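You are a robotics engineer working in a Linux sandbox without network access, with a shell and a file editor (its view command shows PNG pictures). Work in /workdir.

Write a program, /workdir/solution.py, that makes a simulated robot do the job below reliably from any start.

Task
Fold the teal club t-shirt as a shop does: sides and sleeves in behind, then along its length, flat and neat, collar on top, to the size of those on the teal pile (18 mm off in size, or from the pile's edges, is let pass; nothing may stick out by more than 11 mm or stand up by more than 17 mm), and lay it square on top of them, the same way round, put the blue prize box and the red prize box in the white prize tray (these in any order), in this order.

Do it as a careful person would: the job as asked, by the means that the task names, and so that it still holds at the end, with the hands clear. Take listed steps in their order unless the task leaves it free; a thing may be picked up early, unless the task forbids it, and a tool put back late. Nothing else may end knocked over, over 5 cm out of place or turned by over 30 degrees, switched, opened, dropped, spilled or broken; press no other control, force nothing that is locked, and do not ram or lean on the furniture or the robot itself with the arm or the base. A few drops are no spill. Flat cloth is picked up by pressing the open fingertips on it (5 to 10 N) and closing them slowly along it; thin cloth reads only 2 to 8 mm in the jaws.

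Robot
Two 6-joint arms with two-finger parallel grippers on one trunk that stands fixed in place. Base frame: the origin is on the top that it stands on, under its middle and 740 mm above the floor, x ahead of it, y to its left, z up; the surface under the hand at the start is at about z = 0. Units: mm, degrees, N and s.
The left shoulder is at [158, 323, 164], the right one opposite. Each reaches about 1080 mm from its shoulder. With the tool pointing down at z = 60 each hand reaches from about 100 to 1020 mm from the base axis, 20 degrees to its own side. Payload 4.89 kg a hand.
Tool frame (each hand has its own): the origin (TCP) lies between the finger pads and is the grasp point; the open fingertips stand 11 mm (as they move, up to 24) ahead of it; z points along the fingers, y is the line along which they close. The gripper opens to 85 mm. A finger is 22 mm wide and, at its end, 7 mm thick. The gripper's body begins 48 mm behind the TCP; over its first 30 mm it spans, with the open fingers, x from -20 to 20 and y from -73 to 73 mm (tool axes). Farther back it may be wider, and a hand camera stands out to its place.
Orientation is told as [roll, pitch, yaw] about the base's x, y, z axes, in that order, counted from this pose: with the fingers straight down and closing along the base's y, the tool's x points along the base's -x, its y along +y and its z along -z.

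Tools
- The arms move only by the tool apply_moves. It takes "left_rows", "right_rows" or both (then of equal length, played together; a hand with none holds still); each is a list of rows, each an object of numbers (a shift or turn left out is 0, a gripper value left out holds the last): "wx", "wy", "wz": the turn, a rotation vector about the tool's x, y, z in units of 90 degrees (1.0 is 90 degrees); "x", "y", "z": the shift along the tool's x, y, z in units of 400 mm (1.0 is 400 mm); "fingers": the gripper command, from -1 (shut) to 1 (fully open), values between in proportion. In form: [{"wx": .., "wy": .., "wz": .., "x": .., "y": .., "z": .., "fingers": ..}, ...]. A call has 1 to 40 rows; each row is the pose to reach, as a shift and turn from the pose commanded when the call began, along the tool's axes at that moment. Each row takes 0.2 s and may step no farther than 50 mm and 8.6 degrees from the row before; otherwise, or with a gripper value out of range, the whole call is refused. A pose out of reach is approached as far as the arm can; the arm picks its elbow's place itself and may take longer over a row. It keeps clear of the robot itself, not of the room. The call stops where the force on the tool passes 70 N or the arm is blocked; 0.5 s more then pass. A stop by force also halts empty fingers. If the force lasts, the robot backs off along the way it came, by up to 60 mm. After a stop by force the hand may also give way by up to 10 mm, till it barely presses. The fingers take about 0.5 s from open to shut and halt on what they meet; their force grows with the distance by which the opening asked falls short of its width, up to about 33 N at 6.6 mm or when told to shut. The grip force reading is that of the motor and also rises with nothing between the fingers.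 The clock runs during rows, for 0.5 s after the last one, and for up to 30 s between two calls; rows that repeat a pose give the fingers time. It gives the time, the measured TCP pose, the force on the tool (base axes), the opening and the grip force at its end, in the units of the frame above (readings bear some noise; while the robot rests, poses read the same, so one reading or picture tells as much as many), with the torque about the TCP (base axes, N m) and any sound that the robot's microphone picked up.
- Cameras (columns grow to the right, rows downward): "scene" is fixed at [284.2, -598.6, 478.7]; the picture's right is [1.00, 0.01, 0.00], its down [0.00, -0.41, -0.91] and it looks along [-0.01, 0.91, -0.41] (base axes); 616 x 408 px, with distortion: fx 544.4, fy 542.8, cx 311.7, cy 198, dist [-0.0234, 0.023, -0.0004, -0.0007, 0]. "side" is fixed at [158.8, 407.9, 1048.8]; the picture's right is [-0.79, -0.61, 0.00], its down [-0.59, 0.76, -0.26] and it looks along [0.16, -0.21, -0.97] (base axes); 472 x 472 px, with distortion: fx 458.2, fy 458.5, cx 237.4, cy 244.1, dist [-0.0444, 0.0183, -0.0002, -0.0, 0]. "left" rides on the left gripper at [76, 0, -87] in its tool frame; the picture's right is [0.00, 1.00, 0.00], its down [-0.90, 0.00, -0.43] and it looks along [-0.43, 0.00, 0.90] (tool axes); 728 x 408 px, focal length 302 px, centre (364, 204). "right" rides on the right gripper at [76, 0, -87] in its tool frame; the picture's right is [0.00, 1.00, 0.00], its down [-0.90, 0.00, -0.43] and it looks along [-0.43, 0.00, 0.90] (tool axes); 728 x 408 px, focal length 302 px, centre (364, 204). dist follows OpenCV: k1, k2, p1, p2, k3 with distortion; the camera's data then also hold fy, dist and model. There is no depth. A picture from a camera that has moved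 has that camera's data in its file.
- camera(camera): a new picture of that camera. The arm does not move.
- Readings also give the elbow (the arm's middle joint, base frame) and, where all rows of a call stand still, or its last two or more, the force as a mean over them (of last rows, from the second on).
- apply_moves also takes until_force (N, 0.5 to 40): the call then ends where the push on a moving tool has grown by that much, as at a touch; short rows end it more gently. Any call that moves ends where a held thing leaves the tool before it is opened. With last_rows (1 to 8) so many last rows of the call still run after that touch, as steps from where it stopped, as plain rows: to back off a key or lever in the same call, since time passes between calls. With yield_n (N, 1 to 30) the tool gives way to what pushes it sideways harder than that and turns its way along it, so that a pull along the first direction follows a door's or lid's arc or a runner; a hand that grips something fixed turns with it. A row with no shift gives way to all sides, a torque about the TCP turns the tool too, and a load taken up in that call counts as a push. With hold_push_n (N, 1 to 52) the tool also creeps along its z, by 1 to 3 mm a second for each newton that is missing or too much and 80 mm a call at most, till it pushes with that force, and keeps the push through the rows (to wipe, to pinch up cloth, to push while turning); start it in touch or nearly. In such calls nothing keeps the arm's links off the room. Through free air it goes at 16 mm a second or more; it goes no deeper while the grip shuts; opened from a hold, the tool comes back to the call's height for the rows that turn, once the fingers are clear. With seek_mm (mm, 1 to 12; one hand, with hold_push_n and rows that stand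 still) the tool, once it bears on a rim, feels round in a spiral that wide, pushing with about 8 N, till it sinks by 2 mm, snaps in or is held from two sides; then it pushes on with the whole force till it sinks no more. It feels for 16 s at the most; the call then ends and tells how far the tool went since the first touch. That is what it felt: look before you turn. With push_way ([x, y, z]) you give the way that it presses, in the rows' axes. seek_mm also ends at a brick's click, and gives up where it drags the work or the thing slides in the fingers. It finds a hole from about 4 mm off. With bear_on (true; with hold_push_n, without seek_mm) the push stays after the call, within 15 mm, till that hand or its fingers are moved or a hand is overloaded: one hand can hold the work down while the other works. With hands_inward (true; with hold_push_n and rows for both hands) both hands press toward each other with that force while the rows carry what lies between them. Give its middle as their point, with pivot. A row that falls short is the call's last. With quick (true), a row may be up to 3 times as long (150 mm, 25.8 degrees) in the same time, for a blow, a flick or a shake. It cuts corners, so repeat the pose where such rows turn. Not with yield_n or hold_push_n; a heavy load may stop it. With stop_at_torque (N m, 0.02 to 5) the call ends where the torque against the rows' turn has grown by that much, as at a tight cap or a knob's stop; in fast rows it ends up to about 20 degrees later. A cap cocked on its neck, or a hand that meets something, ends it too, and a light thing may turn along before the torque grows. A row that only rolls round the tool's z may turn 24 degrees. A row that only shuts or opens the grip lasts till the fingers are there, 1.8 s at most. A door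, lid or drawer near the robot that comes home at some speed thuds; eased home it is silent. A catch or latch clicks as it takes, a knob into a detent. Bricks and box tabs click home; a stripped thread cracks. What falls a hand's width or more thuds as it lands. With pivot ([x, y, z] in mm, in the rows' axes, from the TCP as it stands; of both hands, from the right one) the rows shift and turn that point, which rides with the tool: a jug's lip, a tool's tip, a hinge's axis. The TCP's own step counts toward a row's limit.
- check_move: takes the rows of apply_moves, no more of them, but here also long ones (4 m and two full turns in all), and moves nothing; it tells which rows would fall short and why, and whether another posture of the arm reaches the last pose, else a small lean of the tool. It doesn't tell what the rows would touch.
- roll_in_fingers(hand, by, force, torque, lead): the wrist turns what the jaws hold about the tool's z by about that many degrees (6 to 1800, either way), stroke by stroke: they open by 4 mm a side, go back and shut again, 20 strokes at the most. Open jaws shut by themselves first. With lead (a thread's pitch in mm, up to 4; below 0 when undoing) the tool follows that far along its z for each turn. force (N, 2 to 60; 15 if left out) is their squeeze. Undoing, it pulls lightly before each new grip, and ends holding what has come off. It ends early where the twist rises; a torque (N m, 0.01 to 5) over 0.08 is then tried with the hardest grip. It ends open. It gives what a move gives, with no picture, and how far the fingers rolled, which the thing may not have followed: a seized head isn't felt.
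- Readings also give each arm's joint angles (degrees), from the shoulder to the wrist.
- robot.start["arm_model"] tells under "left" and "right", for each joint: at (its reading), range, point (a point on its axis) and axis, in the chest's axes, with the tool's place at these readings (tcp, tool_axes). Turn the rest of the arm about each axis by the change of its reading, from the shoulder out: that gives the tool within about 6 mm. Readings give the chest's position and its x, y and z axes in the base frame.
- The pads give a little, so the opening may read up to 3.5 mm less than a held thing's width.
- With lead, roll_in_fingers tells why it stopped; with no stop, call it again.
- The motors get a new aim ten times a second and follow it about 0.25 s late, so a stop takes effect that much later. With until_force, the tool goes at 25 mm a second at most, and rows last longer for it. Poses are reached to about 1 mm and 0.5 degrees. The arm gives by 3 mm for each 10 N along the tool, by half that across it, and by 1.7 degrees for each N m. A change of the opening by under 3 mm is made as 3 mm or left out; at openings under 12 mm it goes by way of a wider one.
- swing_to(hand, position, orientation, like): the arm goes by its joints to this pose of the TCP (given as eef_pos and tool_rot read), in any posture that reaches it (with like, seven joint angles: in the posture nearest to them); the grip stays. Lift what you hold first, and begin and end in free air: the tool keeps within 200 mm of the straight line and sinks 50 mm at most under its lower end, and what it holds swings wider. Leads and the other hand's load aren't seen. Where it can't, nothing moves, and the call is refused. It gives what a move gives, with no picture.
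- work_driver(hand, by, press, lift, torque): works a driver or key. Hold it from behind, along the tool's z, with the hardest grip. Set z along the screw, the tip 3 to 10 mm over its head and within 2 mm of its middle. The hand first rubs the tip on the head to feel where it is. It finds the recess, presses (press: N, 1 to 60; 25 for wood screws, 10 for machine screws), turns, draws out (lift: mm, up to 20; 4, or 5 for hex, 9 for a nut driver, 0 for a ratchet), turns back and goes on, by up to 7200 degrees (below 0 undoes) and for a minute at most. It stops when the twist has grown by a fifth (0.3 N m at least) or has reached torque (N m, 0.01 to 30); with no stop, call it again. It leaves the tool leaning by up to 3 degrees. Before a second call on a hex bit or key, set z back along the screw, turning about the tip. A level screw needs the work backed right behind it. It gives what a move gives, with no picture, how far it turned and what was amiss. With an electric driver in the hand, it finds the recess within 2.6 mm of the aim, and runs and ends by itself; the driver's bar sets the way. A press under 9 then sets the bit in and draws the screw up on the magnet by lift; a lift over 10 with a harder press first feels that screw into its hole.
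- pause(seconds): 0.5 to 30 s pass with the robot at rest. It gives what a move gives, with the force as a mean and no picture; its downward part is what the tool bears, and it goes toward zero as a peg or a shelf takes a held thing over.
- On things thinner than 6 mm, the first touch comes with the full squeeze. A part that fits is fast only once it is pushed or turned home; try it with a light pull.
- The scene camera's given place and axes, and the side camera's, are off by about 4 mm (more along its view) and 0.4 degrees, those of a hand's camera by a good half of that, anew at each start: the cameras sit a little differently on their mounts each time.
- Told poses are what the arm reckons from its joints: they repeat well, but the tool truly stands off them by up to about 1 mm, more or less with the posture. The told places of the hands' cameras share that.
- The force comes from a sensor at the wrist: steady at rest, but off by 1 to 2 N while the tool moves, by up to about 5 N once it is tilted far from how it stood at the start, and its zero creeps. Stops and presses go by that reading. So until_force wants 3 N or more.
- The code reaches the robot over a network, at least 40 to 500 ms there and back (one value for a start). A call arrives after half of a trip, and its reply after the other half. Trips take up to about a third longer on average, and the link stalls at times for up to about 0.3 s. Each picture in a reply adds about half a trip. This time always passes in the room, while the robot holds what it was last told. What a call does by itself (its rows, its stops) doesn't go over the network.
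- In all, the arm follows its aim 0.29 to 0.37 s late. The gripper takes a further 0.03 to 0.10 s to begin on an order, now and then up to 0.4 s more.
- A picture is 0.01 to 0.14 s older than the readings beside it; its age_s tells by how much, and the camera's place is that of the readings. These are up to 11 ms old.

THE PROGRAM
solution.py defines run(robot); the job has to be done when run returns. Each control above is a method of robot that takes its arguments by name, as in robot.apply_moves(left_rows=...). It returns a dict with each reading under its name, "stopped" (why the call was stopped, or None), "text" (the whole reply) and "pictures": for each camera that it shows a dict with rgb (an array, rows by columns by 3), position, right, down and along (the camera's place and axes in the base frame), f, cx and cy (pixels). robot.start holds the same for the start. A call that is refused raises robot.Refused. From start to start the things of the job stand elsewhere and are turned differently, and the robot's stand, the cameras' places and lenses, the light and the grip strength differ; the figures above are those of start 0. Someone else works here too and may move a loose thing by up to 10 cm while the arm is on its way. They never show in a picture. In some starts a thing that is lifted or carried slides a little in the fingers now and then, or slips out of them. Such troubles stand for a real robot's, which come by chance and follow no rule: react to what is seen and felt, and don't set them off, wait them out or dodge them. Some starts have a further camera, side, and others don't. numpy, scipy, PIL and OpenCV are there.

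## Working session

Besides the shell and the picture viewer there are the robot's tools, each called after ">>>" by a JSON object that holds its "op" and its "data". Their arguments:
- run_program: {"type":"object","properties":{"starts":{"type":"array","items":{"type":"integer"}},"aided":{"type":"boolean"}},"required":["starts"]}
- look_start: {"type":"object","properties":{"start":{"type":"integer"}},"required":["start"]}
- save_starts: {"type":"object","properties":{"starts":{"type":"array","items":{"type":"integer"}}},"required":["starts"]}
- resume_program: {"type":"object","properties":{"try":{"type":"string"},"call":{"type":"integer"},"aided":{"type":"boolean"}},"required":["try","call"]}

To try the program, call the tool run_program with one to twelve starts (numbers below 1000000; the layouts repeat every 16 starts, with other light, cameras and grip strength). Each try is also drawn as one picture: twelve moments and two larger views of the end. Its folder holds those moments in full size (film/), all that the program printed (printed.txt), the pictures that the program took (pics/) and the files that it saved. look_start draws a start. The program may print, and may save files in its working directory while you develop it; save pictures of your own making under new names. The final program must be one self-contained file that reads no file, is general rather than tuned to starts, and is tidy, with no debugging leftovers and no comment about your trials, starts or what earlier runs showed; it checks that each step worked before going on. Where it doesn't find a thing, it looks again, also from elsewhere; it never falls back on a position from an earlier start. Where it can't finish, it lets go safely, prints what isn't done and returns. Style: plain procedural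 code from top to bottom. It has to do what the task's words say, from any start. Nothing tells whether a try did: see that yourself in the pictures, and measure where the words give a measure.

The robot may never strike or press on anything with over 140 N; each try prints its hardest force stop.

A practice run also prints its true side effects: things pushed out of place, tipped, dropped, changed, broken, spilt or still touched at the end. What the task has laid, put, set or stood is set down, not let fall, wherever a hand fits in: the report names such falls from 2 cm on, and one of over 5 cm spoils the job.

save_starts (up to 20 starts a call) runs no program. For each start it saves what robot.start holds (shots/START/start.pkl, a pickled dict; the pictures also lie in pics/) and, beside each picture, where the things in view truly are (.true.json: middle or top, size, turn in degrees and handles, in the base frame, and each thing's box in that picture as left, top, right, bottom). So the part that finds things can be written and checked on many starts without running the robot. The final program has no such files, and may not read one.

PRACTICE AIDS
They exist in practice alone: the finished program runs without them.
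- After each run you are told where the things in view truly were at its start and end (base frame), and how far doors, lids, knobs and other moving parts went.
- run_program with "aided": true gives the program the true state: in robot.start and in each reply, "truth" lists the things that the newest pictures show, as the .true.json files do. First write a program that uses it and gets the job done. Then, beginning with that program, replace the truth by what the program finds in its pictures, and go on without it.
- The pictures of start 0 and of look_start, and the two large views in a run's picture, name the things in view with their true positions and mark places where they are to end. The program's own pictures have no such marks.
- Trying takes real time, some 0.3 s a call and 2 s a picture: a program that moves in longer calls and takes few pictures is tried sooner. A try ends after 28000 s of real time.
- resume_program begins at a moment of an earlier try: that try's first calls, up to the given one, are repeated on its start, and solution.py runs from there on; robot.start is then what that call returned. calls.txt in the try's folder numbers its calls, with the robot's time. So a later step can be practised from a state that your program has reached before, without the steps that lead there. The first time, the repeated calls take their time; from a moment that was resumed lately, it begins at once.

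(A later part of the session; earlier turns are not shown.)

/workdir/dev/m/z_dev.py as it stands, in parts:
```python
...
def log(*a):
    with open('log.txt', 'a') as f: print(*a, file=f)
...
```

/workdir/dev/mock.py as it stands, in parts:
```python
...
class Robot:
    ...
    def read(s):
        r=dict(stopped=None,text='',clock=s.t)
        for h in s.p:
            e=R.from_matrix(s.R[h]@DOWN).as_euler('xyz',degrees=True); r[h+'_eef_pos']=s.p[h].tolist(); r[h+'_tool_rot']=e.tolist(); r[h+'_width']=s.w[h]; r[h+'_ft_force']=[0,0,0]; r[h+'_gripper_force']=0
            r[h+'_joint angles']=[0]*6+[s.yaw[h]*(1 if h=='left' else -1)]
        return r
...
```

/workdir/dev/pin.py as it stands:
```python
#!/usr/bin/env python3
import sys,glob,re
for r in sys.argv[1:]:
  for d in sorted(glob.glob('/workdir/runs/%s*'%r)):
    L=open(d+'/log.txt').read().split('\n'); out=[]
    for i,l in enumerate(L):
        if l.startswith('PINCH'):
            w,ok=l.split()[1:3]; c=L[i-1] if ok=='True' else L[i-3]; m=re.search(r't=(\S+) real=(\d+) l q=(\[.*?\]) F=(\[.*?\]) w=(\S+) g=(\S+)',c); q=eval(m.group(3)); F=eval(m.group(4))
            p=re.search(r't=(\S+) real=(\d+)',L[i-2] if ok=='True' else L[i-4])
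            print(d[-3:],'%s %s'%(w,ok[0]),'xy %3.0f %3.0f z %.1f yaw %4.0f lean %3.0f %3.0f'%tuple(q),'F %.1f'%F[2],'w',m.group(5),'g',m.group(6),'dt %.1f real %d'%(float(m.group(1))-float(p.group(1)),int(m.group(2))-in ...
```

View /workdir/v/t.png

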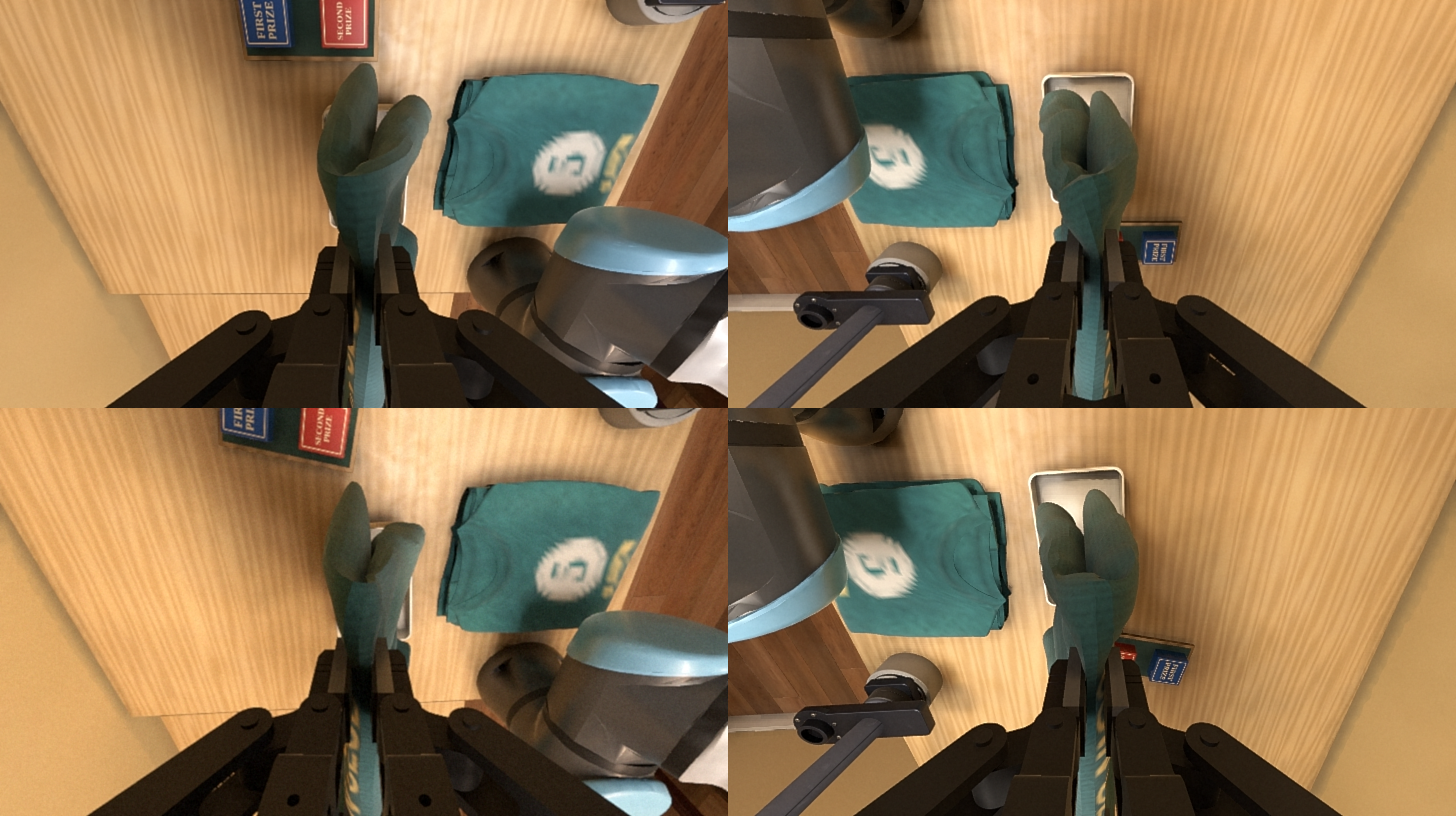

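```bash
cd /workdir; grep -v "^\[" runs/022_start152/log.txt | cut -c1-170 | tail -22; python3 dev/pin.py 022 | cut -c1-220; cat dev/caps.py | head -50
```

```text
PIC p08_overview [23] {'centre': [439.0, 643.0, 2.0], 'top_z': 8.0, 'own_corners': [[175.0, 466.0, 2.0], [184.0, 831.0, 3.0], [572.0, 914.0, 3.0], [560.0, 366.0, 3.0]]}
PIC p09_overview [25] {'centre': [439.0, 643.0, 2.0], 'top_z': 8.0, 'own_corners': [[175.0, 466.0, 2.0], [184.0, 831.0, 3.0], [572.0, 914.0, 3.0], [560.0, 366.0, 3.0]]}
MOUNT {'left': array([-2.79180772,  2.02040956]), 'right': array([0.17312218, 2.07683857])} FRAME [180.92700802 648.12400893  -1.30783273] 15:180/-180 60:180/-181 120:181
PINCH 24 True [3.5] 7.4
PIC p10_fold_side [32] {'centre': [432.0, 637.0, 4.0], 'top_z': 27.0, 'own_corners': [[168.0, 478.0, 2.0], [191.0, 711.0, 12.0], [529.0, 893.0, 2.0], [550.0, 369.0, 2.0]]
PIC p11_overview [36] {'centre': [432.0, 638.0, 4.0], 'top_z': 27.0, 'own_corners': [[168.0, 478.0, 2.0], [187.0, 692.0, 17.0], [529.0, 894.0, 2.0], [550.0, 369.0, 2.0]]}
PINCH 24 True [3.5] 38.0
PIC p12_fold_sleeve [42] {'centre': [434.0, 620.0, 4.0], 'top_z': 42.0, 'own_corners': [[168.0, 478.0, 2.0], [189.0, 687.0, 16.0], [567.0, 612.0, 19.0], [552.0, 370.0, 2.
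PIC p13_overview [46] {'centre': [433.0, 619.0, 4.0], 'top_z': 22.0, 'own_corners': [[168.0, 478.0, 2.0], [189.0, 687.0, 16.0], [559.0, 601.0, 15.0], [552.0, 370.0, 2.0]]
PINCH 24 False [24.] 0.0
PIC p14_overview [60] {'centre': [431.0, 616.0, 4.0], 'top_z': 23.0, 'own_corners': [[180.0, 478.0, 10.0], [186.0, 677.0, 16.0], [558.0, 601.0, 15.0], [552.0, 370.0, 1.0]
PINCH 22 False [22.1] 0.0
PIC p15_overview [74] {'centre': [430.0, 614.0, 4.0], 'top_z': 23.0, 'own_corners': [[180.0, 477.0, 13.0], [184.0, 672.0, 16.0], [557.0, 601.0, 15.0], [552.0, 369.0, 1.0]
PINCH 26 False [25.9] 0.1
PIC p16_overview [88] {'centre': [428.0, 612.0, 4.0], 'top_z': 23.0, 'own_corners': [[182.0, 472.0, 13.0], [182.0, 665.0, 16.0], [556.0, 600.0, 15.0], [553.0, 368.0, 1.0]
PINCH 24 False [24.3] 0.1
PIC p17_overview [102] {'centre': [427.0, 610.0, 4.0], 'top_z': 23.0, 'own_corners': [[184.0, 467.0, 12.0], [181.0, 660.0, 16.0], [555.0, 599.0, 15.0], [554.0, 368.0, 1.0
PINCH 26 False [25.9] 0.0
PIC p18_overview [116] {'centre': [426.0, 608.0, 4.0], 'top_z': 23.0, 'own_corners': [[183.0, 462.0, 12.0], [179.0, 654.0, 16.0], [554.0, 599.0, 15.0], [555.0, 367.0, 1.0
PINCH 29 False [29.1] 0.1
PIC p19_overview [130] {'centre': [425.0, 606.0, 4.0], 'top_z': 23.0, 'own_corners': [[184.0, 462.0, 13.0], [178.0, 651.0, 16.0], [553.0, 598.0, 15.0], [556.0, 367.0, 1.0
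FAIL a side could not be pinched
144 24 T xy 206 795 z 25.9 yaw    0 lean  -0   0 F 8.7 w 5.2 g 4.2 dt 7.8 real 185
144 24 T xy 515 855 z 25.9 yaw   44 lean   0  -0 F 9.2 w 4.0 g 5.8 dt 7.5 real 182
144 24 T xy 209 465 z 27.7 yaw  179 lean -25   1 F 7.0 w 4.0 g 4.2 dt 7.7 real 157
144 24 T xy 503 397 z 25.9 yaw  -44 lean   0   0 F 7.9 w 4.8 g 6.6 dt 7.5 real 145
144 24 T xy 194 632 z 27.0 yaw   90 lean  -0  -7 F 8.6 w 3.6 g 4.7 dt 7.5 real 150
145 24 T xy 216 814 z 28.1 yaw   -0 lean -25   1 F 8.5 w 3.6 g 10.9 dt 7.8 real 171
145 24 T xy 492 864 z 26.4 yaw   48 lean   0   0 F 8.4 w 3.6 g 37.0 dt 3.4 real 84
145 24 F xy 206 485 z 27.9 yaw  178 lean -25   1 F 7.4 w 3.3 g 5.2 dt 7.9 real 123
145 22 F xy 207 484 z 28.5 yaw  171 lean -25  -0 F 7.3 w 2.4 g 4.8 dt 7.8 real 119
145 26 F xy 211 486 z 28.1 yaw  167 lean -25   0 F 7.6 w 2.7 g 6.9 dt 7.8 real 151
145 24 F xy 213 485 z 28.0 yaw  162 lean -25  -0 F 8.2 w 2.4 g 7.8 dt 13.4 real 157
145 26 F xy 214 487 z 28.6 yaw  168 lean -25  -1 F 8.0 w 3.3 g 6.4 dt 12.4 real 110
145 29 T xy 213 486 z 28.1 yaw  167 lean -25  -1 F 7.2 w 2.7 g 36.8 dt 3.4 real 35
145 24 T xy 473 407 z 26.2 yaw  -44 lean   0  -0 F 8.1 w 4.8 g 10.7 dt 7.5 real 85
145 24 F xy 175 632 z 27.8 yaw   92 lean   0  -8 F 9.2 w 2.7 g 16.2 dt 7.6 real 86
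145 22 T xy 175 632 z 28.0 yaw   93 lean   1  -8 F 6.7 w 3.6 g 6.2 dt 7.6 real 93
146 24 T xy 246 808 z 26.4 yaw    0 lean   0   0 F 7.8 w 4.0 g 9.7 dt 7.6 real 169
146 24 T xy 537 868 z 26.6 yaw   46 lean   0   0 F 8.9 w 4.0 g 30.4 dt 3.4 real 83
146 24 F xy 246 480 z 27.8 yaw  179 lean -15  -0 F 9.2 w 2.9 g 8.4 dt 7.6 real 127
146 22 F xy 251 479 z 28.3 yaw  170 lean -15   0 F 9.1 w 2.4 g 6.7 dt 7.8 real 129
146 26 T xy 254 480 z 28.3 yaw  171 lean -15  -0 F 6.8 w 3.6 g 6.2 dt 12.1 real 206
146 24 T xy 530 410 z 26.5 yaw  -43 lean   0  -0 F 8.1 w 4.0 g 30.9 dt 3.4 real 40
146 24 T xy 217 630 z 26.9 yaw   92 lean  -0   0 F 6.6 w 4.0 g 31.5 dt 3.4 real 44
147 24 T xy 240 817 z 26.4 yaw    0 lean  -0   0 F 8.2 w 3.6 g 3.1 dt 7.6 real 178
147 24 T xy 537 871 z 26.6 yaw   47 lean  -0   0 F 8.6 w 3.6 g 4.1 dt 7.5 real 176
147 24 T xy 237 487 z 28.0 yaw  179 lean -15   0 F 7.3 w 4.0 g 2.8 dt 7.6 real 136
147 24 T xy 523 420 z 26.6 yaw  -44 lean   0  -0 F 8.4 w 3.6 g 4.8 dt 7.9 real 161
147 24 T xy 226 650 z 27.4 yaw   90 lean   0   0 F 8.7 w 3.6 g 4.6 dt 7.6 real 157
148 24 T xy 235 811 z 28.8 yaw    0 lean -25   0 F 7.5 w 3.6 g 8.2 dt 8.7 real 163
148 24 T xy 513 869 z 26.6 yaw   47 lean  -0   0 F 8.7 w 4.0 g 27.4 dt 3.8 real 117
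148 24 F xy 229 480 z 27.7 yaw  178 lean -25   0 F 7.6 w 2.6 g 5.8 dt 12.6 real 223
148 22 F xy 230 476 z 28.2 yaw  181 lean -25   0 F 8.6 w 2.0 g 12.7 dt 8.0 real 136
148 26 F xy 235 478 z 28.7 yaw  175 lean -25  -0 F 7.5 w 2.6 g 11.3 dt 12.8 real 223
148 24 T xy 238 476 z 28.3 yaw  175 lean -25  -1 F 8.2 w 3.6 g 9.3 dt 8.4 real 87
148 24 T xy 496 401 z 26.4 yaw  -43 lean   0   0 F 8.2 w 4.0 g 27.7 dt 3.7 real 45
148 24 F xy 195 632 z 26.7 yaw   92 lean  -0  -8 F 8.7 w 3.3 g 4.4 dt 7.7 real 71
148 22 T xy 194 632 z 26.7 yaw   94 lean   0  -8 F 8.8 w 3.6 g 8.9 dt 7.8 real 72
149 24 T xy 196 828 z 26.3 yaw   -2 lean  -0   0 F 7.5 w 4.1 g 12.4 dt 7.5 real 171
149 24 F xy 481 869 z 26.6 yaw   45 lean  -0   0 F 8.2 w 3.1 g 6.0 dt 7.6 real 174
149 22 T xy 473 866 z 26.3 yaw   39 lean   0   0 F 9.0 w 3.6 g 12.0 dt 7.5 real 184
149 24 T xy 195 500 z 27.4 yaw  176 lean -32   1 F 7.1 w 4.1 g 10.7 dt 7.7 real 143
149 24 F xy 440 419 z 26.5 yaw  -48 lean   1  -0 F 8.1 w 2.4 g 5.2 dt 7.7 real 160
149 22 T xy 437 417 z 26.3 yaw  -46 lean   0  -0 F 8.5 w 4.3 g 9.8 dt 7.7 real 84
149 24 F xy 161 659 z 27.6 yaw   89 lean  -0   0 F 7.4 w 3.1 g 10.5 dt 7.5 real 91
149 22 F xy 161 660 z 27.6 yaw   89 lean  -0   0 F 7.3 w 3.1 g 8.1 dt 7.5 real 98
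149 26 T xy 162 660 z 27.4 yaw   89 lean  -0  -0 F 9.0 w 4.1 g 13.0 dt 7.5 real 77
150 24 T xy 218 822 z 26.6 yaw    1 lean  -0   0 F 9.5 w 4.4 g 7.5 dt 7.5 real 183
150 24 F xy 521 889 z 26.7 yaw   46 lean  -0   0 F 8.4 w 3.2 g 4.9 dt 7.6 real 164
150 22 T xy 514 887 z 26.4 yaw   41 lean   0   0 F 8.5 w 3.6 g 11.5 dt 7.6 real 170
150 24 T xy 225 497 z 27.8 yaw  180 lean -25  -0 F 8.2 w 4.4 g 6.2 dt 7.7 real 151
150 24 F xy 517 430 z 26.9 yaw  -42 lean   0   0 F 8.0 w 3.2 g 4.4 dt 7.8 real 155
150 22 T xy 511 436 z 26.4 yaw  -39 lean   1   0 F 7.9 w 4.8 g 8.2 dt 7.6 real 118
150 24 F xy 206 653 z 26.8 yaw   93 lean  -0   0 F 3.0 w 2.8 g 5.2 dt 7.8 real 85
150 22 F xy 206 653 z 26.5 yaw   93 lean  -0   0 F 9.3 w 2.8 g 4.6 dt 7.8 real 80
150 26 T xy 207 652 z 26.9 yaw   93 lean  -0   0 F 6.0 w 3.6 g 6.1 dt 7.5 real 83
151 24 T xy 193 834 z 28.8 yaw   -0 lean -32   1 F 6.9 w 4.1 g 5.6 dt 7.5 real 130
151 24 T xy 465 881 z 26.6 yaw   48 lean   1   0 F 8.2 w 4.8 g 5.7 dt 7.7 real 164
151 24 T xy 184 504 z 27.0 yaw  177 lean -32   1 F 8.1 w 4.8 g 5.7 dt 7.7 real 137
151 24 T xy 440 430 z 27.1 yaw  -47 lean   0   0 F 6.3 w 4.3 g 21.5 dt 3.7 real 87
151 24 T xy 151 669 z 26.7 yaw   89 lean  -0   0 F 6.4 w 4.3 g 21.7 dt 3.4 real 96
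152 24 T xy 214 818 z 26.0 yaw   -1 lean  -0   0 F 8.0 w 3.5 g 7.4 dt 7.6 real 175
152 24 T xy 507 870 z 26.4 yaw   44 lean   0   0 F 8.3 w 3.5 g 38.0 dt 3.4 real 117
152 24 F xy 213 489 z 28.3 yaw  177 lean -25   1 F 7.6 w 3.2 g 9.9 dt 7.6 real 171
152 22 F xy 218 487 z 28.1 yaw  167 lean -25   0 F 7.2 w 1.9 g 20.2 dt 7.8 real 135
152 26 F xy 220 488 z 28.6 yaw  166 lean -25   0 F 6.9 w 1.9 g 12.8 dt 13.0 real 222
152 24 F xy 222 487 z 28.4 yaw  167 lean -25   0 F 7.2 w 2.4 g 10.5 dt 13.6 real 119
152 26 F xy 222 486 z 28.5 yaw  169 lean -25  -0 F 7.8 w 2.9 g 9.0 dt 8.6 real 89
152 29 F xy 223 484 z 28.3 yaw  173 lean -25  -1 F 8.3 w 3.2 g 11.8 dt 7.1 real 74
153 24 T xy 210 796 z 26.0 yaw   -0 lean  -0   0 F 9.3 w 3.6 g 5.7 dt 7.5 real 170
153 24 F xy 507 853 z 26.0 yaw   46 lean   0   1 F 9.1 w 2.9 g 4.2 dt 7.5 real 183
153 22 T xy 503 851 z 25.8 yaw   42 lean   0   0 F 8.2 w 4.4 g 9.0 dt 7.6 real 190
153 24 T xy 209 471 z 28.5 yaw  178 lean -25   1 F 6.9 w 3.9 g 6.5 dt 7.7 real 151
153 24 T xy 483 397 z 26.1 yaw  -44 lean   0  -0 F 7.9 w 4.4 g 10.5 dt 7.7 real 142
153 24 F xy 196 640 z 28.0 yaw   90 lean   0  -8 F 6.8 w 3.1 g 4.0 dt 7.5 real 78
153 22 T xy 193 642 z 28.1 yaw   90 lean   0  -7 F 6.6 w 3.6 g 6.2 dt 7.5 real 88
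154 24 F xy 242 828 z 27.9 yaw   -0 lean -15   1 F 9.0 w 3.1 g 7.6 dt 9.1 real 197
154 22 T xy 246 833 z 27.5 yaw   -3 lean -15   1 F 8.9 w 3.5 g 4.6 dt 12.7 real 235
154 24 T xy 523 882 z 26.2 yaw   46 lean   0   0 F 7.0 w 3.9 g 29.8 dt 3.9 real 86
154 24 F xy 233 506 z 27.7 yaw  177 lean -25   1 F 6.7 w 1.2 g 29.3 dt 7.9 real 114
154 22 F xy 232 502 z 27.4 yaw  179 lean -25   1 F 7.8 w 2.3 g 5.9 dt 8.1 real 104
154 26 F xy 234 504 z 27.6 yaw  178 lean -25   1 F 9.8 w 2.0 g 7.3 dt 8.3 real 126
154 24 F xy 231 507 z 27.7 yaw  174 lean -15   1 F 7.8 w 2.3 g 7.4 dt 12.5 real 97
154 26 F xy 232 514 z 28.0 yaw  174 lean -15   1 F 8.3 w 3.1 g 4.5 dt 8.3 real 79
154 29 T xy 235 514 z 28.3 yaw  169 lean -15   0 F 8.7 w 2.7 g 30.0 dt 2.8 real 26
154 24 T xy 498 421 z 26.2 yaw  -44 lean   0   0 F 8.9 w 3.5 g 11.6 dt 7.8 real 105
154 24 F xy 204 659 z 25.9 yaw   90 lean   0   0 F 10.1 w 2.3 g 29.0 dt 3.7 real 28
154 22 F xy 200 658 z 26.0 yaw   90 lean  -0   0 F 7.1 w 2.3 g 6.6 dt 7.9 real 77
154 26 T xy 202 660 z 26.6 yaw   90 lean  -0  -0 F 3.8 w 3.9 g 5.4 dt 8.3 real 94
155 24 T xy 229 836 z 26.1 yaw   -3 lean  -0  -0 F 8.0 w 3.9 g 9.6 dt 7.7 real 168
155 24 F xy 521 878 z 27.0 yaw   45 lean  -0   1 F 7.9 w 1.6 g 35.7 dt 3.1 real 79
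155 22 F xy 517 877 z 26.8 yaw   42 lean   0   0 F 8.1 w 2.8 g 5.2 dt 7.5 real 176
155 26 F xy 516 875 z 26.9 yaw   41 lean   0   0 F 7.8 w 2.8 g 5.2 dt 7.7 real 145
155 24 F xy 513 877 z 27.0 yaw   42 lean   0   0 F 8.4 w 2.8 g 5.1 dt 7.8 real 148
155 26 F xy 512 875 z 27.2 yaw   41 lean   0   0 F 8.3 w 3.2 g 6.3 dt 7.7 real 149
155 29 T xy 512 874 z 27.0 yaw   40 lean   0   0 F 8.2 w 3.2 g 14.2 dt 6.9 real 153
155 24 T xy 222 510 z 27.4 yaw  176 lean -25   1 F 7.8 w 3.9 g 7.5 dt 7.9 real 72
155 24 F xy 478 429 z 26.4 yaw  -48 lean   0   0 F 7.7 w 3.2 g 4.1 dt 7.5 real 81
155 22 T xy 471 430 z 26.4 yaw  -45 lean   0   0 F 7.8 w 3.9 g 6.5 dt 7.7 real 91
155 24 T xy 198 674 z 26.4 yaw   87 lean  -1   0 F 8.5 w 4.8 g 8.8 dt 7.7 real 105
exec(open('/workdir/dev/lib.py').read())
Z=np.array([0,0,1.0])
def seg(a,b,r,name,step=20):
    n=max(2,int(np.linalg.norm(b-a)/step)+2); return (name,np.linspace(a,b,n),r)
def arm(h,q,w=0,flip=1):
    s=1 if h=='left' else -1; B=np.array([60,420.*s,0]); A=axes(q); p=q[:3]; z=A[:,2]; W=p-242*z
    d=W[:2]-B[:2]; r=np.linalg.norm(d)
    if r<140: return None
    hd=np.arctan2(d[1],d[0])+s*np.arcsin(134/r); e=np.array([np.cos(hd),np.sin(hd),0]); l=s*np.array([e[1],-e[0],0])
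    n=np.cross(l,z)*s*flip; n/=np.linalg.norm(n)
    W2=W-100*n; Sh=B+[0,0,164]; al=(W2-Sh)@e; ht=(W2-Sh)[2]; D=np.hypot(al,ht)
    if D>812 or D<120: return None
    a=np.arctan2(ht,al)+np.arccos((425**2+D*D-392**2)/(2*425*D)); E=Sh+425*(np.cos(a)*e+np.sin(a)*Z); W1=W2-134*l
    parts=[seg(B+[0,0,20],B+[0,0,175],62,'base'),seg(Sh,Sh+150*l,62,'sh'),seg(Sh+138*l,E+138*l,52,'up'),seg(E+150*l,E,60,'el'),seg(E+7*l,W1+7*l,42,'fore'),
           seg(W1-10*l,W2+10*l,43,'w1'),seg(W2-10*n,W,43,'w2'),seg(W-12*z,p-140*z,43,'w3'),
           seg(p-140*z,p-85*z,39,'grip'),seg(p-55*z-(22+w*0.36)*A[:,1],p-55*z+(22+w*0.36)*A[:,1],21,'kn'),
           seg(p-40*z-(w/2+6)*A[:,1],p+12*z-(w/2+2)*A[:,1],12,'f1'),seg(p-40*z+(w/2+6)*A[:,1],p+12*z+(w/2+2)*A[:,1],12,'f2'),
           seg(p-125*z+30*A[:,0],p-100*z+82*A[:,0],22,'cam')]
    return parts,np.degrees(hd),D
MAST=[seg(np.array([-5,0,100.]),np.array([-170,0,800.]),21,'mast'),seg(np.array([-100,0,98.]),np.array([50,0,98.]),26,'brk'),seg(np.array([0,0,0.]),np.array([0,0,40.]),48,'mb')]
from scipy.spatial.distance import cdist
def gap(P,Q): return min((cdist(a[1],b[1]).min()-a[2]-b[2],a[0],b[0]) for a in P for b in Q)
def selfgap(P): return min(gap(P[5:],P[:3]),gap(P[8:],P[4:5]),gap(P[4:5],P[:1]))
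def tipq(xy,z,yaw,tx,ty):
    q=np.array([xy[0],xy[1],z,yaw,tx,ty],float); q[:3]-=24*axes(q)[:,2]; return q
def clear(ql,qr,w=0):
    L=arm('left',ql,w); R=arm('right',qr,w)
    if L is None or R is None: return [(-200,'ik','')]
    L=L[0]; R=R[0]
    return [selfgap(L),gap(L[4:],MAST),gap(R[2:],MAST),gap(L[:8],R[4:]),gap(L[8:],R[4:])]
```

```bash
cd /workdir; python3 - <<'E'
import glob,re
for d in sorted(glob.glob('runs/0[12]*')):
    try: L=open(d+'/log.txt').read()
    except Exception: continue
    c=[(m.group(1),eval(m.group(2))) for m in re.finditer(r"PIC (p\d+_\w+) \[\d+\] \{'centre': (\[.*?\])",L)]
    if len(c)<10: continue
    j=[(b[0],round(b[1][0]-a[1][0]),round(b[1][1]-a[1][1])) for a,b in zip(c,c[1:]) if abs(b[1][0]-a[1][0])+abs(b[1][1]-a[1][1])>32 and not re.search('half|lay',b[0])]
    print(d[5:],j)
E
```

```text
020_start1 []
020_start10 []
020_start11 []
020_start13 []
020_start2 []
020_start4 []
020_start6 []
020_start7 []
021_start128 [('p23_overview', -16, -216), ('p27_look_from', -237, 19)]
021_start130 [('p21_overview', -37, -234), ('p25_look_from', -229, 7)]
021_start131 [('p23_overview', -37, -233)]
021_start133 [('p23_overview', 45, -230), ('p27_look_from', -196, -1)]
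021_start135 [('p21_overview', 34, -248), ('p25_look_from', -232, -15)]
021_start138 [('p19_overview', -25, -237), ('p23_look_from', -225, -21)]
021_start139 [('p22_overview', -17, -239), ('p26_look_from', -232, -18)]
021_start140 [('p21_overview', -4, -258), ('p25_look_from', -229, -7)]
022_start144 [('p20_overview', -35, -247)]
022_start145 [('p26_overview', -8, -251)]
022_start146 [('p22_overview', -62, -239)]
022_start147 [('p20_overview', -44, -236)]
022_start148 [('p24_overview', -35, -258)]
022_start149 [('p24_overview', -3, -264)]
022_start150 [('p24_overview', -38, -272)]
022_start151 [('p20_overview', -5, -259)]
022_start152 []
022_start153 [('p22_overview', -19, -235)]
022_start154 [('p28_overview', -48, -219)]
022_start155 [('p26_overview', -54, -247)]
```

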